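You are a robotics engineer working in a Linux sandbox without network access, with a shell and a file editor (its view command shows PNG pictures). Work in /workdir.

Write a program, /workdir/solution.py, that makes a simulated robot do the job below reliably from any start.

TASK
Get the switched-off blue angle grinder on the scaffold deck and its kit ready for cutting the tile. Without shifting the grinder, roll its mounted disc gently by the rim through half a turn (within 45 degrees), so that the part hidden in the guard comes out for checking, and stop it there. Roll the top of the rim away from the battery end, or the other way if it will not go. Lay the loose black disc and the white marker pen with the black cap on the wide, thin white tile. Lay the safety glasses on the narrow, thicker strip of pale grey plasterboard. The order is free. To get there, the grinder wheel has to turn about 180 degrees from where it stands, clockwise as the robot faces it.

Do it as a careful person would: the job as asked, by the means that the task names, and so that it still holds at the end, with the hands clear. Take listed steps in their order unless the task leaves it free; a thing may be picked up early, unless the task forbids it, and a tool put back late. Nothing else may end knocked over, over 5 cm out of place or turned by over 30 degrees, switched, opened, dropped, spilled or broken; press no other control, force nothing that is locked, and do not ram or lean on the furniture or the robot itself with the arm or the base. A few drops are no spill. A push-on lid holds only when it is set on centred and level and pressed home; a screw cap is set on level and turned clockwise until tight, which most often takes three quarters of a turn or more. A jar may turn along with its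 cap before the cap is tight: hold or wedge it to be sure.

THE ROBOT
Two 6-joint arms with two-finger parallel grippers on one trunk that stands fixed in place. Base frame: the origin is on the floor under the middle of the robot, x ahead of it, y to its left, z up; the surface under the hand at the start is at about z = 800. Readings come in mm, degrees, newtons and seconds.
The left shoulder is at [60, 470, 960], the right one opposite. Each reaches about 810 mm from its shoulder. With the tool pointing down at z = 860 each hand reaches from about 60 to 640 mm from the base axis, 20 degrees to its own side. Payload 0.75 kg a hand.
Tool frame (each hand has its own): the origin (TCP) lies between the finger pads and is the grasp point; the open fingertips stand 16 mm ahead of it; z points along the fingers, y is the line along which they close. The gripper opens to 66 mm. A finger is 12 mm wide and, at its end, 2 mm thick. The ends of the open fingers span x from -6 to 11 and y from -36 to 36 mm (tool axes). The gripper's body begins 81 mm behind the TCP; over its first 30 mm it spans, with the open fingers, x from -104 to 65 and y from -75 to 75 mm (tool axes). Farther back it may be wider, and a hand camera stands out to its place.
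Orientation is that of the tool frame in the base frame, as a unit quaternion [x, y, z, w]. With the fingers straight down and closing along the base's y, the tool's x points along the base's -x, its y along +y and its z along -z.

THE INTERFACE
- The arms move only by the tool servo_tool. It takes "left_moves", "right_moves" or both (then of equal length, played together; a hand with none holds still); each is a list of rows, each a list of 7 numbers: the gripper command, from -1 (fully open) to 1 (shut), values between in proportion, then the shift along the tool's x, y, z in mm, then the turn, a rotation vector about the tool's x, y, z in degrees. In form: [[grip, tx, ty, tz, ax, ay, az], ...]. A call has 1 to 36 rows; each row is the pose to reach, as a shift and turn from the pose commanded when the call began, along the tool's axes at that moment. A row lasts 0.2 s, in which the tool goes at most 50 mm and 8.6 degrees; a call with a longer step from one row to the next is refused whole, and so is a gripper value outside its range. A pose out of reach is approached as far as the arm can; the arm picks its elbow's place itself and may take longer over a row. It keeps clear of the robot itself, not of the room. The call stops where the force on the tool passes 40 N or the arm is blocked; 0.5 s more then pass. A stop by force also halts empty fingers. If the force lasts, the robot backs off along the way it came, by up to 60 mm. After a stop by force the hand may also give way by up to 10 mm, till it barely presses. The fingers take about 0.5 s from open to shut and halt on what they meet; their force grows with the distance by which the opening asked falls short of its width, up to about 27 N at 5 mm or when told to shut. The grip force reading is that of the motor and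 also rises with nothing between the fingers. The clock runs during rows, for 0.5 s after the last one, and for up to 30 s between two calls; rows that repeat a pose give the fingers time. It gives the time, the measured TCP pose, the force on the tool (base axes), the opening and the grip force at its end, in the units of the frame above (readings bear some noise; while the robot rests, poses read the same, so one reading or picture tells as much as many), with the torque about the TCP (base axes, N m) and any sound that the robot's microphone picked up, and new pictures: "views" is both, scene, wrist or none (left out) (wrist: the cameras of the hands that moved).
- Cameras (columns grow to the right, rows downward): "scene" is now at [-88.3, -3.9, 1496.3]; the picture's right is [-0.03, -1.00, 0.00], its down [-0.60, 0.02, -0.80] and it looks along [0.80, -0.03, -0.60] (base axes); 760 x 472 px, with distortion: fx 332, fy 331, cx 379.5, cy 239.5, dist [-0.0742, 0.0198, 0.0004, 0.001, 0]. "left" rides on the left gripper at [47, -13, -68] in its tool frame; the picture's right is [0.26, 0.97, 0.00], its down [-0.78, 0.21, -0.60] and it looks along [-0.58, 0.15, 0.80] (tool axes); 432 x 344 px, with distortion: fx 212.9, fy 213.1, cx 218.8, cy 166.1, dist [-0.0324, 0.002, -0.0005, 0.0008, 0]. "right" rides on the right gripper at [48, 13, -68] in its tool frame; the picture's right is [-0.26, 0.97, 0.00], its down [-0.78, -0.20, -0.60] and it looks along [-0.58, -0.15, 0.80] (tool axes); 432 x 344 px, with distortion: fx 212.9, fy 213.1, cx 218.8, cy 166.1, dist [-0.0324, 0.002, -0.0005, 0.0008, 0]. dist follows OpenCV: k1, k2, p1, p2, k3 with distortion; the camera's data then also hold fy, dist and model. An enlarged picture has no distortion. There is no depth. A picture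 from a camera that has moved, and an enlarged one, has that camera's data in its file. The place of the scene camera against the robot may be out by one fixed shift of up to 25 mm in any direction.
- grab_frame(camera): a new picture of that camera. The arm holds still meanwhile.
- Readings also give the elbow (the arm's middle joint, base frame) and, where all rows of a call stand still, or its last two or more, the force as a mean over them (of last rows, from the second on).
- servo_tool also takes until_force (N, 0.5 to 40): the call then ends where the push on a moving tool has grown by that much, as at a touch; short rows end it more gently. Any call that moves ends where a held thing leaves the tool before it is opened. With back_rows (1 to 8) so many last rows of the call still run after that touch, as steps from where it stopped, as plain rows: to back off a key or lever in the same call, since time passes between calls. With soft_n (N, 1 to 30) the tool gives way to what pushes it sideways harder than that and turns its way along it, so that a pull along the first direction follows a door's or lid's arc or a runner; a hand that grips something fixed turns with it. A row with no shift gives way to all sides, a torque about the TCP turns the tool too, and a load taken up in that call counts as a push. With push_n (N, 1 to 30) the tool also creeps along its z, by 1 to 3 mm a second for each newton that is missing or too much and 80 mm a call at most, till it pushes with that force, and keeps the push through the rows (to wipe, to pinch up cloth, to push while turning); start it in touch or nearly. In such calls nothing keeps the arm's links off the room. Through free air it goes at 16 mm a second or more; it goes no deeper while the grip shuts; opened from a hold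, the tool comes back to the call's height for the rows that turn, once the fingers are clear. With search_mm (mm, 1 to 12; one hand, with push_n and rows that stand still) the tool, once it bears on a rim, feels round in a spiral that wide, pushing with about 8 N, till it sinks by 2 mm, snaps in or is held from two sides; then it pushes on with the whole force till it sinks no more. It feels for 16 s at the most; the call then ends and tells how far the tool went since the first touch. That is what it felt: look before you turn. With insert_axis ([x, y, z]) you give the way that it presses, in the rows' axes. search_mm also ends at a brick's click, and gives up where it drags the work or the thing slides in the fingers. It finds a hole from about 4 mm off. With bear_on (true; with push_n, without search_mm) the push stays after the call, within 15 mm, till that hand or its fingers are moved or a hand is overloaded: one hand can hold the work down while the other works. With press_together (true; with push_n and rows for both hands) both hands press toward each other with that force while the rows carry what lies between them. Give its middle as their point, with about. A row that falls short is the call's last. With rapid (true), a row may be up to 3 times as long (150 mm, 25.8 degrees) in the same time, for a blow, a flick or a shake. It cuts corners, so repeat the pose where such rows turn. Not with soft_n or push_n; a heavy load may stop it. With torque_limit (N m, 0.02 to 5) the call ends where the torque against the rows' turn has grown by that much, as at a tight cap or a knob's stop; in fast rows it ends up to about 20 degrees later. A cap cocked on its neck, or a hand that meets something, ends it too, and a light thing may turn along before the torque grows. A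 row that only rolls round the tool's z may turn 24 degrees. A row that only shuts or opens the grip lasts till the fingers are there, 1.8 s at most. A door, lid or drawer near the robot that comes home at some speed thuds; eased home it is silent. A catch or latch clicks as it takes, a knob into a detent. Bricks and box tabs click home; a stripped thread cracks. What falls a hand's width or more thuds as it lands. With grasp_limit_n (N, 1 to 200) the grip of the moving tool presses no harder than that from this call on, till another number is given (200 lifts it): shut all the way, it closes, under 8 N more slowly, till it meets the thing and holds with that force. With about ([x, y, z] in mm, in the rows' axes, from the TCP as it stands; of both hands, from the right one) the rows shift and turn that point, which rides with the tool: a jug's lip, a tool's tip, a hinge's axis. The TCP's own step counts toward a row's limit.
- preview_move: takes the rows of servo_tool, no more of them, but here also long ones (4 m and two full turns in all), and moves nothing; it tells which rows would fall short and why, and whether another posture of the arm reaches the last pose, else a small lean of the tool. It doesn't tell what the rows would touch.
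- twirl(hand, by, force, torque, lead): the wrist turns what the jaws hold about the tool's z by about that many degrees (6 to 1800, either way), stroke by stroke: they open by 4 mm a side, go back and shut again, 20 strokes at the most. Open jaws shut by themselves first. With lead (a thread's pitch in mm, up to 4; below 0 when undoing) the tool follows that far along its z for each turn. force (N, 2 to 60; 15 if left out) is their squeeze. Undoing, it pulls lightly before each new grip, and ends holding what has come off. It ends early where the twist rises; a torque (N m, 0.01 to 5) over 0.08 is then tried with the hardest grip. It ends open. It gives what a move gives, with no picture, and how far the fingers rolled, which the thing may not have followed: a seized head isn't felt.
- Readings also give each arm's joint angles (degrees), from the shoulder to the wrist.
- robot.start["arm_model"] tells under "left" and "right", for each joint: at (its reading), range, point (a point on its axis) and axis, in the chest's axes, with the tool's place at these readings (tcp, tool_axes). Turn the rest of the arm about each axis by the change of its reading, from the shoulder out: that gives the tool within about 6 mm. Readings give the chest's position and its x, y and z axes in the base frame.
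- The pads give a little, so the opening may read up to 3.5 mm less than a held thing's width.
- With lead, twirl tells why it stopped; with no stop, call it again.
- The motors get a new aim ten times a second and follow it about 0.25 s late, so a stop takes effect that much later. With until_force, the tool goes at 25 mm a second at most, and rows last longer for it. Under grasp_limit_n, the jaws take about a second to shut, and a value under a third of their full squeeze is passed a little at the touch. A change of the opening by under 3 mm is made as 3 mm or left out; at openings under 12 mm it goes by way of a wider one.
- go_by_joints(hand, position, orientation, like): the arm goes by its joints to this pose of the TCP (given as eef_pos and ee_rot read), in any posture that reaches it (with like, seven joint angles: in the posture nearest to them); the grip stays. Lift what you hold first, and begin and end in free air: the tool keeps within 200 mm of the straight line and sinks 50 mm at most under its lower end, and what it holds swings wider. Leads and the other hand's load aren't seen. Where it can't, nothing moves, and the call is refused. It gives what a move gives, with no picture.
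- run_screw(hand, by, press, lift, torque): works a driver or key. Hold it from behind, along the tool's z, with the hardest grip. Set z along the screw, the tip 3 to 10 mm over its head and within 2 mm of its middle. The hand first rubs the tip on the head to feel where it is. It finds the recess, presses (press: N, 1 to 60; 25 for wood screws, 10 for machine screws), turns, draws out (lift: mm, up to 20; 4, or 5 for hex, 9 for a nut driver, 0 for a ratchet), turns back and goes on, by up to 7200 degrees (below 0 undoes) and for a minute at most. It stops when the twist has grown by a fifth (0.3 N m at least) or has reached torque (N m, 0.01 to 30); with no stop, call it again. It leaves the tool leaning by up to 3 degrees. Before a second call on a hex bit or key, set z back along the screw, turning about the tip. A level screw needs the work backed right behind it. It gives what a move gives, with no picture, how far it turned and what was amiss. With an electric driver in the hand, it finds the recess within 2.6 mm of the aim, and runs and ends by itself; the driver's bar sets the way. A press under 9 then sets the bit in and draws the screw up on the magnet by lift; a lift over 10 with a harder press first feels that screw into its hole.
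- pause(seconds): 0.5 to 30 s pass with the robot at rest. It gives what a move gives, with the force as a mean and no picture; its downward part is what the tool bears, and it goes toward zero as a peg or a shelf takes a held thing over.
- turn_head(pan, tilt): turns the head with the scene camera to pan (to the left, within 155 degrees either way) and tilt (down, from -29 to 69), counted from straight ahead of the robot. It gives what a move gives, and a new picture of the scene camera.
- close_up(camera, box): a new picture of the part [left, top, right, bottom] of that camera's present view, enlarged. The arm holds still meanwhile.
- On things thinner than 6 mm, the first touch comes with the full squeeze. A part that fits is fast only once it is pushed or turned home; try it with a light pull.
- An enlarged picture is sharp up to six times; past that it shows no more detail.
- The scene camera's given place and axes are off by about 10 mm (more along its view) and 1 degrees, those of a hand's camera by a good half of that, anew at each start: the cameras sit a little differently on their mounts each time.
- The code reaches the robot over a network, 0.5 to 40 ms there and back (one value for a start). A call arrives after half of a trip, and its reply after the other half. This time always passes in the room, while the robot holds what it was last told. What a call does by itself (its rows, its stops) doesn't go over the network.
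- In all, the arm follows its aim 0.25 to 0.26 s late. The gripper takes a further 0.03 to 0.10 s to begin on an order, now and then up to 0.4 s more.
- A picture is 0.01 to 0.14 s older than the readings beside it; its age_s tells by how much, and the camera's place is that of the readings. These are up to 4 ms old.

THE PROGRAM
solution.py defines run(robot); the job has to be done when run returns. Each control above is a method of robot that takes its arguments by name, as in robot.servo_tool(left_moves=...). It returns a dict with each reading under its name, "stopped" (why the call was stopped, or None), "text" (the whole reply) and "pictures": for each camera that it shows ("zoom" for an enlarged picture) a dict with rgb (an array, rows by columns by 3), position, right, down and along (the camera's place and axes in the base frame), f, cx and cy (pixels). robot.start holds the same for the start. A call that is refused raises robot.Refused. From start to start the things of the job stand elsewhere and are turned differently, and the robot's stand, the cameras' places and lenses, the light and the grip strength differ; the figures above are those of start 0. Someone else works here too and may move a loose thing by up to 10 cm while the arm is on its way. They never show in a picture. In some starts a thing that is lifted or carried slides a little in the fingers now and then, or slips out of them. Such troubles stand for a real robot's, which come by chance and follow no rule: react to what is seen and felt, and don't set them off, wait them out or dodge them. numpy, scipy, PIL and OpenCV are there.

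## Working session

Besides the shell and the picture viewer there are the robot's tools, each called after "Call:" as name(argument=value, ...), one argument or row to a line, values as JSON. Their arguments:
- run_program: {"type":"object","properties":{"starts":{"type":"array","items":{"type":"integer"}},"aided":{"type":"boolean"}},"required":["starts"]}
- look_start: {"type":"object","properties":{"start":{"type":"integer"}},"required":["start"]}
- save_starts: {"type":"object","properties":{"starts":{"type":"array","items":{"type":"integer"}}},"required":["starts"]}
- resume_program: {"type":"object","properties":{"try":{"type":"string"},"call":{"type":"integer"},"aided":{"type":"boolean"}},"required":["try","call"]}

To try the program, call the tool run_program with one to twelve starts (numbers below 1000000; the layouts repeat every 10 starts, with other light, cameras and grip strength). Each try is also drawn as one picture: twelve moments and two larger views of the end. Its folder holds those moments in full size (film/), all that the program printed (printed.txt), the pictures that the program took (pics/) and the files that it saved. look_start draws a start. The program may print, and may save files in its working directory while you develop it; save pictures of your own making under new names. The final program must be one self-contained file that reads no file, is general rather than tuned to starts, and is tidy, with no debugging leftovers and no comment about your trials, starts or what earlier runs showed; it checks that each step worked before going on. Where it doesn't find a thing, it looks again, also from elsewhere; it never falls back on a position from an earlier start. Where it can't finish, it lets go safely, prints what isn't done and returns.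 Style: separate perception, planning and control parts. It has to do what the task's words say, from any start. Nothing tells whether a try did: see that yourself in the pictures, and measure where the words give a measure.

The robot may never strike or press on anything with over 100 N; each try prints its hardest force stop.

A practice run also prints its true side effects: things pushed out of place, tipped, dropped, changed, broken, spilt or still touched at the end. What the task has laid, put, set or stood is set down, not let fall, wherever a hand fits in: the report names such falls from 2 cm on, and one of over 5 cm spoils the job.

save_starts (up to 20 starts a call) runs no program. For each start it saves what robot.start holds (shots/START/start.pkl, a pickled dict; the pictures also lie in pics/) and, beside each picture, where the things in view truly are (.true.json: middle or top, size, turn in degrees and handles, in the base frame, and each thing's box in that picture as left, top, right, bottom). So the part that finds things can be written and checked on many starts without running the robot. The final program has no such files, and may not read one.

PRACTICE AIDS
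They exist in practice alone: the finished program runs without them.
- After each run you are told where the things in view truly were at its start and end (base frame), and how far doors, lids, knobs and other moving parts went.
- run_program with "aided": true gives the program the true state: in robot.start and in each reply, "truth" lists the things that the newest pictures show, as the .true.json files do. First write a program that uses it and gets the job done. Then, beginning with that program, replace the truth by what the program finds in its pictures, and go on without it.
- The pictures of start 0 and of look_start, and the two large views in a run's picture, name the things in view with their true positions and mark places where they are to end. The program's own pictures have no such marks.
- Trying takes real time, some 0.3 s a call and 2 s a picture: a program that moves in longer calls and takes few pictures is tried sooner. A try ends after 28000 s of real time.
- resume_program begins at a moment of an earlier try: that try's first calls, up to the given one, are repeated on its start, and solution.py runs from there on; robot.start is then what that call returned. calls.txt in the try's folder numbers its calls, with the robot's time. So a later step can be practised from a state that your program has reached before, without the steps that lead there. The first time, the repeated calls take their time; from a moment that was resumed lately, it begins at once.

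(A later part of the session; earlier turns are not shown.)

```bash
cd /workdir; cat src/g_plan.py
```

```text
# =============================================================================
# Planning
# =============================================================================

LEAST_SLACK, EASY_SLACK = 16.0, 30.0
CRUISE_Z = DECK_Z + 130.0
CARRY_Z = DECK_Z + 36.0
LOWEST_BODY_Z = DECK_Z + 18.0
LEAST_INSET = {DISC: 45.0, PEN: 12.0, GLASSES: 15.0}

# The left hand's look-out poses: x, y, yaw, lean and the way of the lean.
TOUR = ((430, 330, 0, 0, 0), (430, 220, -45, 0, 0), (400, 150, -100, 0, 0), (400, 150, -160, 0, 0),
        (400, 200, -90, 20, -90), (480, 130, -30, 30, -30), (420, 200, 20, 20, 90), (400, 220, 70, 0, 0))

# The hand behind the fingers, in the tool's frame: rail, bracket, camera and wrist.
HAND_BLOCKS = (((-31, -76, -88), (31, 76, -58)), ((-116, -25, -150), (-30, 25, -84)),
               ((32, -28, -90), (66, 28, -56)), ((-40, -40, -200), (40, 40, -88)))


def bulk(blocks):
    """Points spread through the room that these boxes take."""
    return np.concatenate([box_corners(*[np.linspace(a, b, 2 + int((b - a) / 28.0)) for a, b in zip(*block)])
                           for block in blocks])


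HAND_BODY = bulk(HAND_BLOCKS)
HAND_CORNERS = np.concatenate([box_corners(*np.transpose(block)) for block in HAND_BLOCKS])


def tool_axes(yaw, lean=np.zeros(3)):
    """A tool that points down, turned by `yaw` and then tipped by a level rotation vector."""
    return turn(lean) @ turn(UP * yaw) @ TOOL_DOWN


def yaw_and_lean(axes):
    pointing = axes[:, 2]
    lean = unit(np.cross(-UP, pointing)) * np.degrees(np.arccos(np.clip(-pointing[2], -1.0, 1.0)))
    return bearing((turn(-lean) @ axes @ TOOL_DOWN)[:, 0]), lean


def tool_with_tips_at(point, axes):
    return Pose(point - axes @ FINGER_END, axes)


def backed_off(tool, distance):
    return tool.shifted(-distance * tool.axes[:, 2])


def hand_points(width):
    return np.concatenate([HAND_BODY, *both_fingers(FINGER_HULL, width)])


def stand_off(tool, distance, things):
    """A pose this far back along the fingers, and higher up if the hand needs that to keep clear."""
    tool = backed_off(tool, distance)
    while clearance(tool.apply(HAND_BODY), things) < 16.0:
        tool = tool.shifted(3.0 * UP)
    return tool


def tour(side):
    """Poses that show the deck to a hand's camera; `side` is 1 for the left hand and -1 for the right."""
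    return [Pose(np.array([x, y * side, DECK_Z + 175.0]),
                 tool_axes(yaw * side, lean * np.cross(heading(way * side), UP))) for x, y, yaw, lean, way in TOUR]


def way_out(tool):
    """The way in which open fingers come off a thing."""
    return unit(UP - 2.0 * tool.axes[:, 2])


class Routes:
    """Ways for one arm's tool."""

    def __init__(self, model):
        self.model = model

    def outward(self, tool):
        return unit(at_height(self.model.wrist(tool) - self.model.shoulder, 0.0))

    def roll(self, tool):
        """About how far the wrist is rolled from the middle of its range."""
        return wrap(yaw_and_lean(tool.axes)[0] - bearing(self.outward(tool)))

    def line(self, start, goal, step):
        """Poses from one to another, turning the way round that the wrist allows."""
        ends = np.array([[*p.place, bearing(self.outward(p)) + self.roll(p), *yaw_and_lean(p.axes)[1]]
                         for p in (start, goal)])
        change = ends[1] - ends[0]
        swing = abs(change[3]) + np.linalg.norm(change[4:])
        count = int(np.ceil(max(np.linalg.norm(change[:3]) / step, swing / min(6.0, 0.4 * step), 1e-3)))
        return [Pose(row[:3], tool_axes(row[3], row[4:])) for row in np.linspace(*ends, count + 1)[1:]]

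    def through(self, corners, step):
        return [pose for a, b in zip(corners, corners[1:]) for pose in self.line(a, b, step)]

    def reaches(self, tool):
        if self.model.slack(tool) < LEAST_SLACK or abs(self.roll(tool)) > 155.0:
            return False
        angles = self.model.zero
        for pose in [*self.line(self.model.tool, tool, 30.0)[::4], tool]:
            angles = self.model.inverse(self.drawn_in(pose), angles)
            if angles is None:
                return False
        return self.model.margin(angles) > 8.0

    def drawn_in(self, tool):
        while self.model.slack(tool) < LEAST_SLACK:
            tool = tool.shifted(-2.0 * self.outward(tool))
        return tool

    def leant_out(self, tool):
        for _ in range(30):
            if self.model.slack(tool) >= EASY_SLACK:
                break
            tool = tool.turned(np.cross(self.outward(tool), UP))
        return self.drawn_in(tool)

    def overhead(self, start, goal):
        """The way of an empty hand: up, across above everything, and down."""
        tops = [tool.shifted(UP * max(0.0, CRUISE_Z - tool.apply(hand_points(OPEN_WIDTH))[:, 2].min()))
                for tool in (start, goal)]
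        return [self.drawn_in(pose) for pose in self.through([start, *tops, goal], 30.0)]

    def low(self, start, goal, load, grinder):
        """The way of a hand with a load (points in the tool's frame).

        It stays close over the deck and goes round the grinder, or else over it.
        """
        points = np.r_[load, hand_points(OPEN_WIDTH)]

        def lifted(tool, extra):
            return tool.shifted(UP * (CARRY_Z + extra - tool.apply(load)[:, 2].min()))

        def carried(tool, dodge=np.zeros(3)):
            return lifted(self.leant_out(lifted(tool.shifted(dodge), dodge[2])), dodge[2])

        def room(tool):
            return clearance(tool.apply(points), {GRINDER: grinder})

        way = [start, *self.line(start, goal, 12.0)]
        wanted = np.clip(min(room(carried(start)), room(carried(goal))) - 1.0, 8.0, 22.0)
        aside = unit(np.cross(goal.place - start.place, UP))
        if aside @ (grinder.apply(GRINDER_MIDDLE) - start.place) > 0:
            aside = -aside
        for side in (aside, UP):
            needs = np.array([next((s for s in np.arange(0.0, 200.0, 5.0) if room(carried(tool, s * side)) >= wanted),
                                   200.0) for tool in way])
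            if needs.max() < 200.0:
                break
        apart = np.abs(np.subtract.outer(*[np.arange(len(way))] * 2))
        dodges = np.outer((needs - 8.0 * apart).max(1), side)
        return self.through([start, carried(start), *map(carried, way, dodges), carried(goal)], 20.0)


@dataclass(eq=False)
class Grip:
    """How the tool holds a thing: its pose in the thing's frame, and what the fingers do."""
    pose: Pose
    width: float
    opening: float
    force: float
    cost: float

    def holds(self, reading):
        """Whether this reading of the opening tells of the thing between the fingers."""
        return max(self.width - 6.0, 0.7) < reading < self.width + 5.0


def disc_grips():
    """One finger in the bore and one on the rim."""
    inner = BORE_RADIUS - 1.5
    for side, flip, lean in itertools.product(range(0, 360, 15), (90, -90), range(-30, 31, 5)):
        axes = tool_axes(side + flip) @ turn([0.0, lean, 0.0])
        tips = heading(side) * (DISC_RADIUS + inner) / 2 + UP * (0.3 + 5.0 * abs(np.sin(np.radians(lean))))
        tips += at_height(6.0 * axes[:, 2], 0.0)
        yield Grip(tool_with_tips_at(tips, axes), DISC_RADIUS - inner, DISC_RADIUS - inner + 14.0, 200.0,
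                   (lean / 12.0) ** 2)


def pen_grips():
    """Across the barrel, as deep as the deck allows."""
    alongs = (-56, -45, -25, 0, 35, 45, 55)
    for flip, along, pitch, roll in itertools.product((0, 180), alongs, range(-45, 46, 5), range(-30, 31, 5)):
        axes = turn([roll, 0.0, 0.0]) @ turn([0.0, pitch, 0.0]) @ tool_axes(flip)
        depth = (PEN_RADIUS - 1.0 - np.abs(axes[2, :2]) @ [5.0, PEN_RADIUS]) / -axes[2, 2]
        if depth > 2.0:
            tips = np.array([along, 0.0, PEN_RADIUS]) + depth * axes[:, 2]
            yield Grip(tool_with_tips_at(tips, axes), 2 * PEN_RADIUS, 38.0 - abs(roll) / 3.0, 200.0,
                       (pitch / 35.0) ** 2 + (roll / 14.0) ** 2 + (along / 45.0) ** 2 + (along / 50.0) ** 8)


def glasses_grips():
    """On the brow bar, with the fingers sloping like the lens under it."""
    bridge = GLASSES_FRAME[5]
    for end, flip, lean in itertools.product(GLASSES_FRAME[[4, 6]], (90, -90), (30, 35, 40, 45)):
        bar = unit(end - bridge)
        ahead = unit(np.cross(bar, UP)) * np.sign(bar[1])
        axes = tool_axes(bearing(ahead) + flip, np.cross(ahead, UP) * lean)
        yield Grip(tool_with_tips_at(bridge + 12.0 * bar + 11.0 * axes[:, 2], axes), 5.0, 24.0, 14.0,
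                   ((lean - 36.0) / 10.0) ** 2)


GRIPS = {DISC: disc_grips, PEN: pen_grips, GLASSES: glasses_grips}


def is_laid(shape, things):
    """Whether a thing lies flat on its base, with its middle well inside the edges."""
    base = BASES[shape]
    if shape not in things or base not in things:
        return False
    middle = things[base].local(settled(shape, things[shape], things).place)
    corner = base.blocks[0][1]
    return bool(np.all(np.abs(middle[:2]) < corner[:2] - LEAST_INSET[shape]) and abs(middle[2] - corner[2]) < 1.0)


def tipped_back(tilt):
    """The glasses across the strip with their lens raised a little, which lets a leaning hand reach farther."""
    return Pose.level([-10.0, 0.0, 0.0]).turned([0.0, -tilt, 0.0], np.array([-STRIP_HALF[1], 0.0, 0.0]))


def spots(shape, things):
    """Free places for a thing in the frame of its base, each with a cost for lying near an edge or a neighbour."""
    base = things[BASES[shape]]
    neighbours = {other: base.inverse() @ pose for other, pose in without(things, shape).items() if other in BASES}
    if shape is GLASSES:
        return [(Pose.level([x, 0.0, STRIP_THICKNESS], yaw) @ tipped_back(tilt), (x / 40.0) ** 2 + (tilt / 4.0) ** 2)
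                for x, yaw, tilt in itertools.product((-30.0, 0.0, 30.0), (90, -90), (0.0, 4.0, 8.0, 12.0))]
    if shape is DISC:
        grid = itertools.product((-17.0, 0.0, 17.0), (-32.0, 32.0), [0])
    else:
        grid = itertools.product(range(-60, 61, 10), range(-70, 71, 10), range(0, 180, 15))
    found = []
    for x, y, yaw in grid:
        pose = Pose.level([x, y, TILE_THICKNESS], yaw)
        inset = (TILE_HALF - np.abs(pose.apply(shape.corners)[:, :2])).min()
        if inset > 6.0:
            gap = clearance(pose.apply(bulk(shape.blocks)), neighbours)
            if gap > 10.0:
                could_roll_off = shape is PEN and base.apply(pose.place)[0] < base.place[0] - 40.0
                near_edge = (12.0 if shape is PEN else 8.0) / inset
                found.append((pose, near_edge ** 2 + (14.0 / gap) ** 2 + 0.7 * could_roll_off))
    return found


def lies(shape, spot):
    """The ways in which a thing can lie on a spot and look the same."""
    if shape is DISC:
        return [spot.turned(UP * yaw) for yaw in range(0, 360, 15)]
    if shape is PEN:
        return [spot.turned(UP * yaw).turned(spot.axes[:, 0] * roll, spot.place + UP * PEN_RADIUS)
                for yaw, roll in itertools.product((0, 180), range(-45, 46, 5))]
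    return [spot]


@dataclass
class Transfer:
    """Which hand takes a thing how, and where it lays it (in the frame of its base)."""
    shape: Shape
    hand: str
    grip: Grip
    rest: Pose
    cost: float


def strain(model, wrists):
    """A cost that grows as the arm stretches to bring its wrist to these places."""
    slack = model.span - np.linalg.norm(wrists - model.shoulder, axis=-1)
    return np.where(slack < LEAST_SLACK + 3.0, np.inf, (np.maximum(40.0 - slack, 0.0) / 20.0) ** 2)


def has_room(routes, tool, opening, things):
    """Whether the hand gets to this pose and away again without touching anything else."""
    body = tool.apply(HAND_BODY)
    if body[:, 2].min() < LOWEST_BODY_Z or clearance(np.r_[body, body + 22.0 * way_out(tool)], things) < 10.0:
        return False
    fingers = tool.apply(np.concatenate(both_fingers(FINGER_HULL, opening)))
    return clearance(fingers, without(things, TILE, STRIP)) > 3.0 and routes.reaches(tool)


def sameness(a, b):
    """Near 1 for two poses of the tool that are much the same, near 0 for different ones."""
    swing = 3.0 - np.trace(a.axes.T @ b.axes)
    return np.exp(-(np.linalg.norm(a.place - b.place) / 40.0) ** 2 - swing / 0.15)


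class Planner:
    """Chooses the hand, the grip and the place for a thing.

    `tried` holds the poses in which the tool has already gone for something, so that a
    second try differs from the first. `vacated` holds places where things have lain.
    """

    def __init__(self, routes):
        self.routes = routes
        self.tried = []
        self.vacated = []

    def transfer(self, shape, things, places):
        """The least strained way to lay a thing on one of these spots, or None."""
        rests = [(pose, cost) for spot, cost in places for pose in lies(shape, spot)]
        if not rests:
            return None
        others = without(things, shape)
        goals = [things[BASES[shape]] @ pose for pose, _ in rests]
        goal_axes, goal_places = np.array([g.axes for g in goals]), np.array([g.place for g in goals])
        rest_costs = np.array([cost for _, cost in rests])
        options = []
        for grip, (hand, arm) in itertools.product(GRIPS[shape](), self.routes.items()):
            pick = things[shape] @ grip.pose
            cost = grip.cost + strain(arm.model, arm.model.wrist(pick))
            if np.isfinite(cost):
                cost += (arm.roll(pick) / 150.0) ** 2 + sum(2.0 * sameness(pick, tool) for tool in self.tried)
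                costs = cost + rest_costs + strain(arm.model, goal_places + goal_axes @ arm.model.wrist(grip.pose))
                if shape is PEN:
                    costs += (goal_axes[:, 2] @ grip.pose.axes[:, 1] / 0.35) ** 2
                body_heights = goal_places[:, 2] + (goal_axes[:, 2] @ grip.pose.apply(HAND_CORNERS).T).min(1)
                costs[body_heights < LOWEST_BODY_Z] = np.inf
                options += [(costs[k], hand, grip, k) for k in np.argsort(costs)[:40] if np.isfinite(costs[k])]
        can_pick, over_the_top = {}, []
        for cost, hand, grip, k in sorted(options, key=lambda option: option[0]):
            arm, pick, place = self.routes[hand], things[shape] @ grip.pose, goals[k] @ grip.pose
            if (hand, grip) not in can_pick:
                can_pick[hand, grip] = has_room(arm, pick, grip.opening, others)
            if can_pick[hand, grip] and has_room(arm, place, grip.width + 10.0, others):
                load = grip.pose.local(bulk(shape.blocks))
                way = arm.low(pick, place, load, things[GRINDER])
                if all(tool.apply(load)[:, 2].min() < CARRY_Z + 10.0 for tool in way):
                    return Transfer(shape, hand, grip, rests[k][0], cost)
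                over_the_top.append(Transfer(shape, hand, grip, rests[k][0], cost + 20.0))
                if len(over_the_top) > 60:
                    break
        return next(iter(over_the_top), None)

    def direct(self, shape, things):
        """How to lay a thing on its base; the disc leaves the pen a good place if that is still to come."""
        if shape is not DISC or PEN not in things or is_laid(PEN, things):
            return self.transfer(shape, things, spots(shape, things))
        plans = []
        for spot in spots(DISC, things):
            plan = self.transfer(DISC, things, [spot])
            if plan:
                after = self.direct(PEN, {**things, DISC: things[TILE] @ plan.rest})
                plans.append((plan.cost + (after.cost if after else 100.0), plan))
        return min(plans, key=lambda entry: entry[0])[1] if plans else None

    def relay(self, shape, things):
        """How to bring a thing to a free place on the deck from which it can be laid on its base."""
        places = []
        for place, yaw in itertools.product(self.vacated, range(0, 180, 30)):
            moved = {**things, shape: Pose.level(at_height(place, DECK_Z), yaw)}
            if clearance(moved[shape].apply(bulk(shape.blocks)), without(things, shape)) > 12.0:
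                onward = self.transfer(shape, moved, spots(shape, moved))
                if onward:
                    places.append((things[BASES[shape]].inverse() @ moved[shape], onward.cost))
        return self.transfer(shape, things, places)

    def plan(self, shape, things):
        return self.direct(shape, things) or self.relay(shape, things)


def wheel_pinch(grinder, model, start, sweep):
    """The pose in which the tool pinches the wheel's rim `start` degrees off its top, to roll it by `sweep`.

    Angles count toward the battery. The tool is as upright as the arm's reach allows.
    """
    axis = np.array([1.0, 0.0, 0.0])
    tips = WHEEL_CENTRE + turn(axis * start) @ UP * (WHEEL_RADIUS - 10.0)
    for tilt in sorted(range(-30, 31, 3), key=abs):
        pinch = grinder @ tool_with_tips_at(tips, tool_axes(90.0, axis * (tilt - sweep / 2)))
        if all(model.slack(backed_off(tool, 25.0)) > LEAST_SLACK + 10.0 for tool in wheel_arc(grinder, pinch, sweep)):
            return pinch
    return None


def wheel_arc(grinder, pinch, sweep):
    """The poses of a tool that rolls with the wheel."""
    angles = np.linspace(0.0, sweep, 1 + int(np.ceil(abs(sweep) / 2.5)))
    return [pinch.turned(grinder.axes[:, 0] * angle, grinder.apply(WHEEL_CENTRE)) for angle in angles]


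def rim_angle(grinder, tool):
    """Where the fingers hold the rim, counted from the wheel's top toward the battery."""
    _, y, z = grinder.local(tool.apply(FINGER_END - [0.0, 0.0, 4.0])) - WHEEL_CENTRE
    return float(np.degrees(np.arctan2(-y, z)))
```

Call:
run_program(
  starts=[116,123,126,133,131,132,139,137,134,138],
  aided=true,
)

```text
start 116: the program ran to its end; ended at 524 s after 257 calls; force stops 0; side effects: none; picture: runs/025_start116/film.png
truly, at the start (base frame, mm): grinder wheel middle [435.0, -98.0, 851.0], turned to -0.0 degrees (shut 0.0, open 360.0); grinding disc middle [522.0, -227.0, 803.0], turned 30.0 degrees; wall tile middle [354.0, 133.0, 803.0], turned -95.0 degrees; marker pen middle [574.0, 23.0, 809.0], turned 43.0 degrees; safety glasses middle [362.0, 343.0, 813.0], turned -54.0 degrees; plasterboard strip middle [623.0, 228.0, 810.0], turned -122.0 degrees; angle grinder switch middle [344.0, -198.0, 877.0], turned to -0.0 degrees (shut 0.0, open 60.0); angle grinder middle [346.0, -217.0, 836.0], turned 67.0 degrees; battery pack middle [286.0, -323.0, 845.0], turned 67.0 degrees; pack A catch middle [266.0, -372.0, 844.0], turned to -0.0 degrees (shut 0.0, open 28.0); tape measure middle [655.0, -254.0, 818.0], turned -40.0 degrees; steel square middle [610.0, 136.0, 802.0], turned -22.0 degrees
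truly, at the end (base frame, mm): grinder wheel middle [436.0, -98.0, 851.0], turned to 179.5 degrees (shut 0.0, open 360.0); grinding disc middle [320.0, 121.0, 810.0], turned -81.0 degrees; wall tile middle [350.0, 133.0, 803.0], turned -95.0 degrees; marker pen middle [429.0, 122.0, 816.0], turned 84.0 degrees; safety glasses middle [621.0, 235.0, 829.0], turned 58.0 degrees; plasterboard strip middle [623.0, 228.0, 810.0], turned -122.0 degrees; pack A catch middle [266.0, -372.0, 844.0], turned to -0.0 degrees (shut 0.0, open 28.0); battery pack middle [287.0, -323.0, 845.0], turned 67.0 degrees; cordless screwdriver chuck middle [546.0, 678.0, 824.0], turned to -0.0 degrees (shut 0.0, open 360.0); screwdriver direction switch middle [618.0, 631.0, 855.0], turned to -0.0 degrees (shut 0.0, open 60.0); angle grinder switch middle [345.0, -198.0, 877.0], turned to -0.0 degrees (shut 0.0, open 60.0); carpenter pencil middle [630.0, -500.0, 803.0], turned 0.0 degrees; cordless screwdriver middle [644.0, 643.0, 824.0], turned 144.0 degrees; angle grinder middle [347.0, -218.0, 836.0], turned 67.0 degrees
truly, parts that move: grinder wheel turns from 0 (shut) to 360 (open) degrees: -0 at the start, -0.4 to 179.5 on the way, 179.5 at the end; angle grinder switch turns from 0 (shut) to 60 (open) degrees: -0 at the start, -0 to -0 on the way, -0 at the end; pack A catch turns from 0 (shut) to 28 (open) degrees: -0 at the start, -0 to -0 on the way, -0 at the end; cordless screwdriver chuck turns from 0 (shut) to 360 (open) degrees: -0 at the start, -0 to -0 on the way, -0 at the end; screwdriver direction switch turns from 0 (shut) to 60 (open) degrees: -0 at the start, -0 to -0 on the way, -0 at the end
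Setback: the hand's camera does not show the loose disc at the expected place.
Done: all three things are laid, and the wheel has turned by 179 degrees.

start 123: the program ran to its end; ended at 433 s after 232 calls; force stops 0; side effects: none; picture: runs/025_start123/film.png
truly, at the start (base frame, mm): grinder wheel middle [485.0, -198.0, 851.0], turned to -0.0 degrees (shut 0.0, open 360.0); grinding disc middle [572.0, -327.0, 803.0], turned 30.0 degrees; wall tile middle [407.0, -32.0, 803.0], turned 95.0 degrees; marker pen middle [626.0, -63.0, 809.0], turned -155.0 degrees; safety glasses middle [464.0, 259.0, 813.0], turned -45.0 degrees; plasterboard strip middle [673.0, 128.0, 810.0], turned -122.0 degrees; angle grinder switch middle [394.0, -298.0, 877.0], turned to -0.0 degrees (shut 0.0, open 60.0); angle grinder middle [396.0, -317.0, 836.0], turned 67.0 degrees; battery pack middle [336.0, -423.0, 845.0], turned 67.0 degrees; pack A catch middle [316.0, -472.0, 844.0], turned to -0.0 degrees (shut 0.0, open 28.0); steel square middle [660.0, 36.0, 802.0], turned -22.0 degrees; tape measure middle [705.0, -354.0, 818.0], turned -40.0 degrees
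truly, at the end (base frame, mm): grinder wheel middle [484.0, -197.0, 851.0], turned to 191.2 degrees (shut 0.0, open 360.0); grinding disc middle [372.0, -37.0, 810.0], turned -149.0 degrees; wall tile middle [407.0, -32.0, 803.0], turned 95.0 degrees; marker pen middle [474.0, -23.0, 816.0], turned -86.0 degrees; safety glasses middle [670.0, 135.0, 829.0], turned 55.0 degrees; plasterboard strip middle [673.0, 128.0, 810.0], turned -122.0 degrees; pack A catch middle [316.0, -472.0, 844.0], turned to -0.0 degrees (shut 0.0, open 28.0); battery pack middle [336.0, -423.0, 845.0], turned 67.0 degrees; angle grinder switch middle [394.0, -298.0, 877.0], turned to -0.0 degrees (shut 0.0, open 60.0); angle grinder middle [396.0, -317.0, 836.0], turned 67.0 degrees; cordless screwdriver chuck middle [596.0, 578.0, 824.0], turned to -0.0 degrees (shut 0.0, open 360.0); long stud offcut middle [514.0, 763.0, 815.0], turned -89.0 degrees; screwdriver direction switch middle [668.0, 531.0, 855.0], turned to -0.0 degrees (shut 0.0, open 60.0)
truly, parts that move: grinder wheel turns from 0 (shut) to 360 (open) degrees: -0 at the start, -0 to 191.2 on the way, 191.2 at the end; angle grinder switch turns from 0 (shut) to 60 (open) degrees: -0 at the start, -0 to -0 on the way, -0 at the end; pack A catch turns from 0 (shut) to 28 (open) degrees: -0 at the start, -0 to -0 on the way, -0 at the end; cordless screwdriver chuck turns from 0 (shut) to 360 (open) degrees: -0 at the start, -0 to -0 on the way, -0 at the end; screwdriver direction switch turns from 0 (shut) to 60 (open) degrees: -0 at the start, -0 to -0 on the way, -0 at the end
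Done: all three things are laid, and the wheel has turned by 179 degrees.

start 126: the program ran to its end; ended at 485 s after 245 calls; force stops 0; side effects: none; picture: runs/025_start126/film.png
truly, at the start (base frame, mm): grinder wheel middle [435.0, -98.0, 851.0], turned to -0.0 degrees (shut 0.0, open 360.0); grinding disc middle [522.0, -227.0, 803.0], turned 30.0 degrees; wall tile middle [354.0, 133.0, 803.0], turned -95.0 degrees; marker pen middle [574.0, 23.0, 809.0], turned 43.0 degrees; safety glasses middle [362.0, 343.0, 813.0], turned -54.0 degrees; plasterboard strip middle [623.0, 228.0, 810.0], turned -122.0 degrees; angle grinder switch middle [344.0, -198.0, 877.0], turned to -0.0 degrees (shut 0.0, open 60.0); angle grinder middle [346.0, -217.0, 836.0], turned 67.0 degrees; battery pack middle [286.0, -323.0, 845.0], turned 67.0 degrees; pack A catch middle [266.0, -372.0, 844.0], turned to -0.0 degrees (shut 0.0, open 28.0); steel square middle [610.0, 136.0, 802.0], turned -22.0 degrees; tape measure middle [655.0, -254.0, 818.0], turned -40.0 degrees
truly, at the end (base frame, mm): grinder wheel middle [435.0, -98.0, 851.0], turned to 186.4 degrees (shut 0.0, open 360.0); grinding disc middle [319.0, 122.0, 810.0], turned 120.0 degrees; wall tile middle [351.0, 133.0, 803.0], turned -95.0 degrees; marker pen middle [420.0, 121.0, 816.0], turned 85.0 degrees; safety glasses middle [616.0, 236.0, 829.0], turned 56.0 degrees; plasterboard strip middle [623.0, 228.0, 810.0], turned -122.0 degrees; pack A catch middle [266.0, -372.0, 844.0], turned to -0.0 degrees (shut 0.0, open 28.0); battery pack middle [286.0, -323.0, 845.0], turned 67.0 degrees; cordless screwdriver chuck middle [546.0, 678.0, 824.0], turned to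 -0.0 degrees (shut 0.0, open 360.0); angle grinder switch middle [345.0, -198.0, 877.0], turned to -0.0 degrees (shut 0.0, open 60.0); screwdriver direction switch middle [618.0, 631.0, 855.0], turned to -0.0 degrees (shut 0.0, open 60.0); carpenter pencil middle [630.0, -500.0, 803.0], turned 0.0 degrees; angle grinder middle [346.0, -217.0, 836.0], turned 67.0 degrees; cordless screwdriver middle [644.0, 643.0, 824.0], turned 144.0 degrees
truly, parts that move: grinder wheel turns from 0 (shut) to 360 (open) degrees: -0 at the start, -0 to 186.4 on the way, 186.4 at the end; angle grinder switch turns from 0 (shut) to 60 (open) degrees: -0 at the start, -0 to -0 on the way, -0 at the end; pack A catch turns from 0 (shut) to 28 (open) degrees: -0 at the start, -0 to -0 on the way, -0 at the end; cordless screwdriver chuck turns from 0 (shut) to 360 (open) degrees: -0 at the start, -0 to -0 on the way, -0 at the end; screwdriver direction switch turns from 0 (shut) to 60 (open) degrees: -0 at the start, -0 to -0 on the way, -0 at the end
Setback: the hand's camera does not show the loose disc at the expected place.
Done: all three things are laid, and the wheel has turned by 179 degrees.

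start 133: the program ran to its end; ended at 445 s after 230 calls; force stops 0; side effects: none; picture: runs/025_start133/film.png
truly, at the start (base frame, mm): grinder wheel middle [485.0, -198.0, 851.0], turned to -0.0 degrees (shut 0.0, open 360.0); grinding disc middle [572.0, -327.0, 803.0], turned 30.0 degrees; wall tile middle [407.0, -32.0, 803.0], turned 95.0 degrees; marker pen middle [626.0, -63.0, 809.0], turned -155.0 degrees; safety glasses middle [464.0, 259.0, 813.0], turned -45.0 degrees; plasterboard strip middle [673.0, 128.0, 810.0], turned -122.0 degrees; angle grinder switch middle [394.0, -298.0, 877.0], turned to -0.0 degrees (shut 0.0, open 60.0); angle grinder middle [396.0, -317.0, 836.0], turned 67.0 degrees; battery pack middle [336.0, -423.0, 845.0], turned 67.0 degrees; pack A catch middle [316.0, -472.0, 844.0], turned to -0.0 degrees (shut 0.0, open 28.0); steel square middle [660.0, 36.0, 802.0], turned -22.0 degrees; tape measure middle [705.0, -354.0, 818.0], turned -40.0 degrees
truly, at the end (base frame, mm): grinder wheel middle [485.0, -198.0, 851.0], turned to 186.5 degrees (shut 0.0, open 360.0); grinding disc middle [373.0, -35.0, 810.0], turned -143.0 degrees; wall tile middle [407.0, -32.0, 803.0], turned 95.0 degrees; marker pen middle [475.0, -36.0, 816.0], turned -86.0 degrees; safety glasses middle [672.0, 135.0, 829.0], turned 55.0 degrees; plasterboard strip middle [673.0, 128.0, 810.0], turned -122.0 degrees; pack A catch middle [316.0, -472.0, 844.0], turned to -0.0 degrees (shut 0.0, open 28.0); battery pack middle [336.0, -423.0, 845.0], turned 67.0 degrees; angle grinder switch middle [395.0, -298.0, 877.0], turned to -0.0 degrees (shut 0.0, open 60.0); angle grinder middle [396.0, -317.0, 836.0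], turned 67.0 degrees; cordless screwdriver chuck middle [596.0, 578.0, 824.0], turned to -0.0 degrees (shut 0.0, open 360.0); long stud offcut middle [514.0, 763.0, 815.0], turned -89.0 degrees; screwdriver direction switch middle [668.0, 531.0, 855.0], turned to -0.0 degrees (shut 0.0, open 60.0)
truly, parts that move: grinder wheel turns from 0 (shut) to 360 (open) degrees: -0 at the start, -0.2 to 186.5 on the way, 186.5 at the end; angle grinder switch turns from 0 (shut) to 60 (open) degrees: -0 at the start, -0 to -0 on the way, -0 at the end; pack A catch turns from 0 (shut) to 28 (open) degrees: -0 at the start, -0 to -0 on the way, -0 at the end; cordless screwdriver chuck turns from 0 (shut) to 360 (open) degrees: -0 at the start, -0 to -0 on the way, -0 at the end; screwdriver direction switch turns from 0 (shut) to 60 (open) degrees: -0 at the start, -0 to -0 on the way, -0 at the end
Done: all three things are laid, and the wheel has turned by 174 degrees.

start 131: the program ran to its end; ended at 471 s after 238 calls; force stops 0; side effects: none; picture: runs/025_start131/film.png
truly, at the start (base frame, mm): grinder wheel middle [435.0, -198.0, 851.0], turned to -0.0 degrees (shut 0.0, open 360.0); grinding disc middle [522.0, -327.0, 803.0], turned 30.0 degrees; wall tile middle [371.0, 37.0, 803.0], turned 112.0 degrees; marker pen middle [544.0, -171.0, 809.0], turned -101.0 degrees; safety glasses middle [398.0, 261.0, 813.0], turned -178.0 degrees; plasterboard strip middle [623.0, 128.0, 810.0], turned -122.0 degrees; angle grinder switch middle [344.0, -298.0, 877.0], turned to -0.0 degrees (shut 0.0, open 60.0); angle grinder middle [346.0, -317.0, 836.0], turned 67.0 degrees; battery pack middle [286.0, -423.0, 845.0], turned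 67.0 degrees; pack A catch middle [266.0, -472.0, 844.0], turned to -0.0 degrees (shut 0.0, open 28.0); steel square middle [610.0, 36.0, 802.0], turned -22.0 degrees; tape measure middle [655.0, -354.0, 818.0], turned -40.0 degrees
truly, at the end (base frame, mm): grinder wheel middle [435.0, -198.0, 851.0], turned to 189.0 degrees (shut 0.0, open 360.0); grinding disc middle [342.0, 22.0, 810.0], turned -43.0 degrees; wall tile middle [368.0, 35.0, 803.0], turned 112.0 degrees; marker pen middle [433.0, 70.0, 816.0], turned -69.0 degrees; safety glasses middle [611.0, 131.0, 829.0], turned 63.0 degrees; plasterboard strip middle [623.0, 128.0, 810.0], turned -122.0 degrees; pack A catch middle [266.0, -472.0, 844.0], turned to -0.0 degrees (shut 0.0, open 28.0); battery pack middle [286.0, -423.0, 845.0], turned 67.0 degrees; angle grinder switch middle [344.0, -298.0, 877.0], turned to -0.0 degrees (shut 0.0, open 60.0); cordless screwdriver chuck middle [546.0, 578.0, 824.0], turned to -0.0 degrees (shut 0.0, open 360.0); angle grinder middle [346.0, -317.0, 836.0], turned 67.0 degrees; screwdriver direction switch middle [618.0, 531.0, 855.0], turned to -0.0 degrees (shut 0.0, open 60.0); long stud offcut middle [464.0, 763.0, 815.0], turned -89.0 degrees; cordless screwdriver run button middle [625.0, 557.0, 824.0], slid to -0.0 (shut 0.0, open 4.0); cordless screwdriver middle [644.0, 543.0, 824.0], turned 144.0 degrees; carpenter pencil middle [630.0, -600.0, 803.0], turned 0.0 degrees
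truly, parts that move: grinder wheel turns from 0 (shut) to 360 (open) degrees: -0 at the start, -0.1 to 189 on the way, 189 at the end; angle grinder switch turns from 0 (shut) to 60 (open) degrees: -0 at the start, -0 to -0 on the way, -0 at the end; pack A catch turns from 0 (shut) to 28 (open) degrees: -0 at the start, -0 to -0 on the way, -0 at the end; cordless screwdriver chuck turns from 0 (shut) to 360 (open) degrees: -0 at the start, -0 to -0 on the way, -0 at the end; screwdriver direction switch turns from 0 (shut) to 60 (open) degrees: -0 at the start, -0 to -0 on the way, -0 at the end; cordless screwdriver run button slides from 0 (shut) to 4 (open) mm: -0 at the start, -0 to -0 on the way, -0 at the end
Setback: the hand's camera does not show the marker pen at the expected place.
Done: all three things are laid, and the wheel has turned by 179 degrees.

start 132: the program ran to its end; ended at 413 s after 220 calls; force stops 0; side effects: none; picture: runs/025_start132/film.png
truly, at the start (base frame, mm): grinder wheel middle [435.0, -148.0, 851.0], turned to -0.0 degrees (shut 0.0, open 360.0); grinding disc middle [522.0, -277.0, 803.0], turned 30.0 degrees; wall tile middle [362.0, 92.0, 803.0], turned 106.0 degrees; marker pen middle [560.0, -66.0, 809.0], turned -36.0 degrees; safety glasses middle [373.0, 349.0, 813.0], turned 118.0 degrees; plasterboard strip middle [623.0, 178.0, 810.0], turned -122.0 degrees; pack A catch middle [266.0, -422.0, 844.0], turned to -0.0 degrees (shut 0.0, open 28.0); battery pack middle [286.0, -373.0, 845.0], turned 67.0 degrees; steel square middle [610.0, 86.0, 802.0], turned -22.0 degrees; carpenter pencil middle [630.0, -550.0, 803.0], turned 0.0 degrees; vice screw middle [642.0, -920.0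, 853.0], turned to -0.0 degrees (shut 0.0, open 360.0)
truly, at the end (base frame, mm): grinder wheel middle [435.0, -148.0, 851.0], turned to 188.7 degrees (shut 0.0, open 360.0); grinding disc middle [336.0, 66.0, 810.0], turned -50.0 degrees; wall tile middle [362.0, 92.0, 803.0], turned 106.0 degrees; marker pen middle [427.0, 111.0, 816.0], turned -73.0 degrees; safety glasses middle [614.0, 186.0, 829.0], turned 57.0 degrees; plasterboard strip middle [623.0, 178.0, 810.0], turned -122.0 degrees; pack A catch middle [266.0, -422.0, 844.0], turned to -0.0 degrees (shut 0.0, open 28.0); battery pack middle [286.0, -373.0, 845.0], turned 67.0 degrees; angle grinder switch middle [345.0, -248.0, 877.0], turned to -0.0 degrees (shut 0.0, open 60.0); cordless screwdriver chuck middle [546.0, 628.0, 824.0], turned to -0.0 degrees (shut 0.0, open 360.0); screwdriver direction switch middle [618.0, 581.0, 855.0], turned to -0.0 degrees (shut 0.0, open 60.0); angle grinder middle [346.0, -267.0, 836.0], turned 67.0 degrees; long stud offcut middle [464.0, 813.0, 815.0], turned -89.0 degrees; carpenter pencil middle [630.0, -550.0, 803.0], turned 0.0 degrees; cordless screwdriver middle [644.0, 593.0, 824.0], turned 144.0 degrees
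truly, parts that move: grinder wheel turns from 0 (shut) to 360 (open) degrees: -0 at the start, -0.1 to 188.7 on the way, 188.7 at the end; pack A catch turns from 0 (shut) to 28 (open) degrees: -0 at the start, -0 to -0 on the way, -0 at the end; vice screw turns from 0 (shut) to 360 (open) degrees: -0 at the start, -0 to -0 on the way, -0 at the end; cordless screwdriver chuck turns from 0 (shut) to 360 (open) degrees: -0 at the start, -0 to -0 on the way, -0 at the end; screwdriver direction switch turns from 0 (shut) to 60 (open) degrees: -0 at the start, -0 to -0 on the way, -0 at the end; angle grinder switch turns from 0 (shut) to 60 (open) degrees: -0 at the start, -0 to -0 on the way, -0 at the end
Done: all three things are laid, and the wheel has turned by 181 degrees.

start 139: the program ran to its end; ended at 479 s after 245 calls; force stops 0; side effects: none; picture: runs/025_start139/film.png
truly, at the start (base frame, mm): grinder wheel middle [435.0, -148.0, 851.0], turned to -0.0 degrees (shut 0.0, open 360.0); grinding disc middle [522.0, -277.0, 803.0], turned 30.0 degrees; wall tile middle [369.0, 81.0, 803.0], turned -105.0 degrees; marker pen middle [619.0, -55.0, 809.0], turned 152.0 degrees; safety glasses middle [373.0, 295.0, 813.0], turned 137.0 degrees; plasterboard strip middle [623.0, 178.0, 810.0], turned -122.0 degrees; angle grinder switch middle [344.0, -248.0, 877.0], turned to -0.0 degrees (shut 0.0, open 60.0); angle grinder middle [346.0, -267.0, 836.0], turned 67.0 degrees; battery pack middle [286.0, -373.0, 845.0], turned 67.0 degrees; steel square middle [610.0, 86.0, 802.0], turned -22.0 degrees; pack A catch middle [266.0, -422.0, 844.0], turned to -0.0 degrees (shut 0.0, open 28.0)
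truly, at the end (base frame, mm): grinder wheel middle [436.0, -148.0, 851.0], turned to 186.7 degrees (shut 0.0, open 360.0); grinding disc middle [336.0, 75.0, 810.0], turned 176.0 degrees; wall tile middle [369.0, 81.0, 803.0], turned -105.0 degrees; marker pen middle [439.0, 61.0, 816.0], turned -105.0 degrees; safety glasses middle [610.0, 179.0, 829.0], turned 63.0 degrees; plasterboard strip middle [623.0, 178.0, 810.0], turned -122.0 degrees; pack A catch middle [266.0, -421.0, 844.0], turned to -0.0 degrees (shut 0.0, open 28.0); battery pack middle [287.0, -373.0, 845.0], turned 67.0 degrees; angle grinder switch middle [345.0, -248.0, 877.0], turned to -0.0 degrees (shut 0.0, open 60.0); cordless screwdriver chuck middle [546.0, 628.0, 824.0], turned to -0.0 degrees (shut 0.0, open 360.0); angle grinder middle [347.0, -268.0, 836.0], turned 67.0 degrees; screwdriver direction switch middle [618.0, 581.0, 855.0], turned to -0.0 degrees (shut 0.0, open 60.0); long stud offcut middle [464.0, 813.0, 815.0], turned -89.0 degrees; carpenter pencil middle [630.0, -550.0, 803.0], turned 0.0 degrees; cordless screwdriver middle [644.0, 593.0, 824.0], turned 144.0 degrees
truly, parts that move: grinder wheel turns from 0 (shut) to 360 (open) degrees: -0 at the start, -0 to 186.7 on the way, 186.7 at the end; angle grinder switch turns from 0 (shut) to 60 (open) degrees: -0 at the start, -0 to -0 on the way, -0 at the end; pack A catch turns from 0 (shut) to 28 (open) degrees: -0 at the start, -0 to -0 on the way, -0 at the end; cordless screwdriver chuck turns from 0 (shut) to 360 (open) degrees: -0 at the start, -0 to -0 on the way, -0 at the end; screwdriver direction switch turns from 0 (shut) to 60 (open) degrees: -0 at the start, -0 to -0 on the way, -0 at the end
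Setback: the hand's camera does not show the loose disc at the expected place.
Done: all three things are laid, and the wheel has turned by 178 degrees.

start 137: the program ran to its end; ended at 438 s after 234 calls; force stops 0; side effects: none; picture: runs/025_start137/film.png
truly, at the start (base frame, mm): grinder wheel middle [435.0, -198.0, 851.0], turned to -0.0 degrees (shut 0.0, open 360.0); grinding disc middle [522.0, -327.0, 803.0], turned 30.0 degrees; wall tile middle [359.0, 5.0, 803.0], turned 11.0 degrees; marker pen middle [595.0, -166.0, 809.0], turned 14.0 degrees; safety glasses middle [333.0, 276.0, 813.0], turned 122.0 degrees; plasterboard strip middle [623.0, 128.0, 810.0], turned -122.0 degrees; angle grinder switch middle [344.0, -298.0, 877.0], turned to -0.0 degrees (shut 0.0, open 60.0); angle grinder middle [346.0, -317.0, 836.0], turned 67.0 degrees; steel square middle [610.0, 36.0, 802.0], turned -22.0 degrees; battery pack middle [286.0, -423.0, 845.0], turned 67.0 degrees; pack A catch middle [266.0, -472.0, 844.0], turned to -0.0 degrees (shut 0.0, open 28.0)
truly, at the end (base frame, mm): grinder wheel middle [435.0, -198.0, 851.0], turned to 186.3 degrees (shut 0.0, open 360.0); grinding disc middle [338.0, 37.0, 810.0], turned 46.0 degrees; wall tile middle [359.0, 9.0, 803.0], turned 11.0 degrees; marker pen middle [375.0, -61.0, 816.0], turned -168.0 degrees; safety glasses middle [615.0, 135.0, 829.0], turned 56.0 degrees; plasterboard strip middle [623.0, 128.0, 810.0], turned -122.0 degrees; pack A catch middle [266.0, -472.0, 844.0], turned to -0.0 degrees (shut 0.0, open 28.0); battery pack middle [286.0, -423.0, 845.0], turned 67.0 degrees; angle grinder switch middle [345.0, -298.0, 877.0], turned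 to -0.0 degrees (shut 0.0, open 60.0); cordless screwdriver chuck middle [546.0, 578.0, 824.0], turned to -0.0 degrees (shut 0.0, open 360.0); angle grinder middle [346.0, -317.0, 836.0], turned 67.0 degrees; long stud offcut middle [464.0, 763.0, 815.0], turned -89.0 degrees; screwdriver direction switch middle [618.0, 531.0, 855.0], turned to -0.0 degrees (shut 0.0, open 60.0); cordless screwdriver run button middle [625.0, 557.0, 824.0], slid to -0.0 (shut 0.0, open 4.0); carpenter pencil middle [630.0, -600.0, 803.0], turned 0.0 degrees; cordless screwdriver middle [644.0, 543.0, 824.0], turned 144.0 degrees
truly, parts that move: grinder wheel turns from 0 (shut) to 360 (open) degrees: -0 at the start, -0.1 to 186.3 on the way, 186.3 at the end; angle grinder switch turns from 0 (shut) to 60 (open) degrees: -0 at the start, -0 to -0 on the way, -0 at the end; pack A catch turns from 0 (shut) to 28 (open) degrees: -0 at the start, -0 to -0 on the way, -0 at the end; cordless screwdriver chuck turns from 0 (shut) to 360 (open) degrees: -0 at the start, -0 to -0 on the way, -0 at the end; screwdriver direction switch turns from 0 (shut) to 60 (open) degrees: -0 at the start, -0 to -0 on the way, -0 at the end; cordless screwdriver run button slides from 0 (shut) to 4 (open) mm: -0 at the start, -0 to -0 on the way, -0 at the end
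Done: all three things are laid, and the wheel has turned by 178 degrees.

start 134: the program ran to its end; ended at 414 s after 219 calls; force stops 0; side effects: none; picture: runs/025_start134/film.png
truly, at the start (base frame, mm): grinder wheel middle [435.0, -248.0, 851.0], turned to -0.0 degrees (shut 0.0, open 360.0); grinding disc middle [522.0, -377.0, 803.0], turned 30.0 degrees; wall tile middle [384.0, 0.0, 803.0], turned -2.0 degrees; marker pen middle [636.0, -109.0, 809.0], turned -162.0 degrees; safety glasses middle [371.0, 262.0, 813.0], turned 99.0 degrees; plasterboard strip middle [623.0, 78.0, 810.0], turned -122.0 degrees; angle grinder switch middle [344.0, -348.0, 877.0], turned to -0.0 degrees (shut 0.0, open 60.0); angle grinder middle [346.0, -367.0, 836.0], turned 67.0 degrees; steel square middle [610.0, -14.0, 802.0], turned -22.0 degrees; battery pack middle [286.0, -473.0, 845.0], turned 67.0 degrees; pack A catch middle [266.0, -522.0, 844.0], turned to -0.0 degrees (shut 0.0, open 28.0); screwdriver direction switch middle [618.0, 481.0, 855.0], turned to -0.0 degrees (shut 0.0, open 60.0); tape measure middle [655.0, -404.0, 818.0], turned -40.0 degrees; cordless screwdriver chuck middle [546.0, 528.0, 824.0], turned to -0.0 degrees (shut 0.0, open 360.0); cordless screwdriver middle [644.0, 493.0, 824.0], turned 144.0 degrees
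truly, at the end (base frame, mm): grinder wheel middle [435.0, -248.0, 851.0], turned to 186.2 degrees (shut 0.0, open 360.0); grinding disc middle [367.0, 38.0, 810.0], turned -169.0 degrees; wall tile middle [385.0, 7.0, 803.0], turned -1.0 degrees; marker pen middle [387.0, -64.0, 816.0], turned -180.0 degrees; safety glasses middle [614.0, 84.0, 829.0], turned 57.0 degrees; plasterboard strip middle [623.0, 78.0, 810.0], turned -122.0 degrees; pack A catch middle [266.0, -522.0, 844.0], turned to -0.0 degrees (shut 0.0, open 28.0); battery pack middle [287.0, -473.0, 845.0], turned 67.0 degrees; angle grinder switch middle [345.0, -348.0, 877.0], turned to -0.0 degrees (shut 0.0, open 60.0); angle grinder middle [347.0, -367.0, 836.0], turned 67.0 degrees; cordless screwdriver chuck middle [546.0, 528.0, 824.0], turned to -0.0 degrees (shut 0.0, open 360.0); long stud offcut middle [464.0, 713.0, 815.0], turned -89.0 degrees; screwdriver direction switch middle [618.0, 481.0, 855.0], turned to -0.0 degrees (shut 0.0, open 60.0); cordless screwdriver run button middle [625.0, 507.0, 824.0], slid to -0.0 (shut 0.0, open 4.0); cordless screwdriver middle [644.0, 493.0, 824.0], turned 144.0 degrees; carpenter pencil middle [630.0, -650.0, 803.0], turned 0.0 degrees
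truly, parts that move: grinder wheel turns from 0 (shut) to 360 (open) degrees: -0 at the start, -0 to 186.2 on the way, 186.2 at the end; angle grinder switch turns from 0 (shut) to 60 (open) degrees: -0 at the start, -0 to -0 on the way, -0 at the end; pack A catch turns from 0 (shut) to 28 (open) degrees: -0 at the start, -0 to -0 on the way, -0 at the end; screwdriver direction switch turns from 0 (shut) to 60 (open) degrees: -0 at the start, -0 to -0 on the way, -0 at the end; cordless screwdriver chuck turns from 0 (shut) to 360 (open) degrees: -0 at the start, -0 to -0 on the way, -0 at the end; cordless screwdriver run button slides from 0 (shut) to 4 (open) mm: -0 at the start, -0 to -0 on the way, -0 at the end
Done: all three things are laid, and the wheel has turned by 178 degrees.

start 138: the program ran to its end; ended at 419 s after 219 calls; force stops 0; side effects: none; picture: runs/025_start138/film.png
truly, at the start (base frame, mm): grinder wheel middle [485.0, -148.0, 851.0], turned to -0.0 degrees (shut 0.0, open 360.0); grinding disc middle [572.0, -277.0, 803.0], turned 30.0 degrees; wall tile middle [413.0, 95.0, 803.0], turned 6.0 degrees; marker pen middle [593.0, -16.0, 809.0], turned 21.0 degrees; safety glasses middle [386.0, 303.0, 813.0], turned 107.0 degrees; plasterboard strip middle [673.0, 178.0, 810.0], turned -122.0 degrees; pack A catch middle [316.0, -422.0, 844.0], turned to -0.0 degrees (shut 0.0, open 28.0); battery pack middle [336.0, -373.0, 845.0], turned 67.0 degrees; steel square middle [660.0, 86.0, 802.0], turned -22.0 degrees
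truly, at the end (base frame, mm): grinder wheel middle [485.0, -148.0, 851.0], turned to 176.0 degrees (shut 0.0, open 360.0); grinding disc middle [402.0, 62.0, 810.0], turned 23.0 degrees; wall tile middle [414.0, 91.0, 803.0], turned 6.0 degrees; marker pen middle [406.0, 151.0, 816.0], turned 20.0 degrees; safety glasses middle [665.0, 180.0, 829.0], turned 56.0 degrees; plasterboard strip middle [673.0, 178.0, 810.0], turned -122.0 degrees; pack A catch middle [316.0, -422.0, 844.0], turned to -0.0 degrees (shut 0.0, open 28.0); battery pack middle [337.0, -373.0, 845.0], turned 67.0 degrees; angle grinder switch middle [395.0, -248.0, 877.0], turned to -0.0 degrees (shut 0.0, open 60.0); cordless screwdriver chuck middle [596.0, 628.0, 824.0], turned to -0.0 degrees (shut 0.0, open 360.0); angle grinder middle [397.0, -267.0, 836.0], turned 67.0 degrees; screwdriver direction switch middle [668.0, 581.0, 855.0], turned to -0.0 degrees (shut 0.0, open 60.0); long stud offcut middle [514.0, 813.0, 815.0], turned -89.0 degrees
truly, parts that move: grinder wheel turns from 0 (shut) to 360 (open) degrees: -0 at the start, -2 to 176 on the way, 176 at the end; pack A catch turns from 0 (shut) to 28 (open) degrees: -0 at the start, -0 to -0 on the way, -0 at the end; cordless screwdriver chuck turns from 0 (shut) to 360 (open) degrees: -0 at the start, -0 to -0 on the way, -0 at the end; screwdriver direction switch turns from 0 (shut) to 60 (open) degrees: -0 at the start, -0 to -0 on the way, -0 at the end; angle grinder switch turns from 0 (shut) to 60 (open) degrees: -0 at the start, -0 to -0 on the way, -0 at the end
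Done: all three things are laid, and the wheel has turned by 180 degrees.
```

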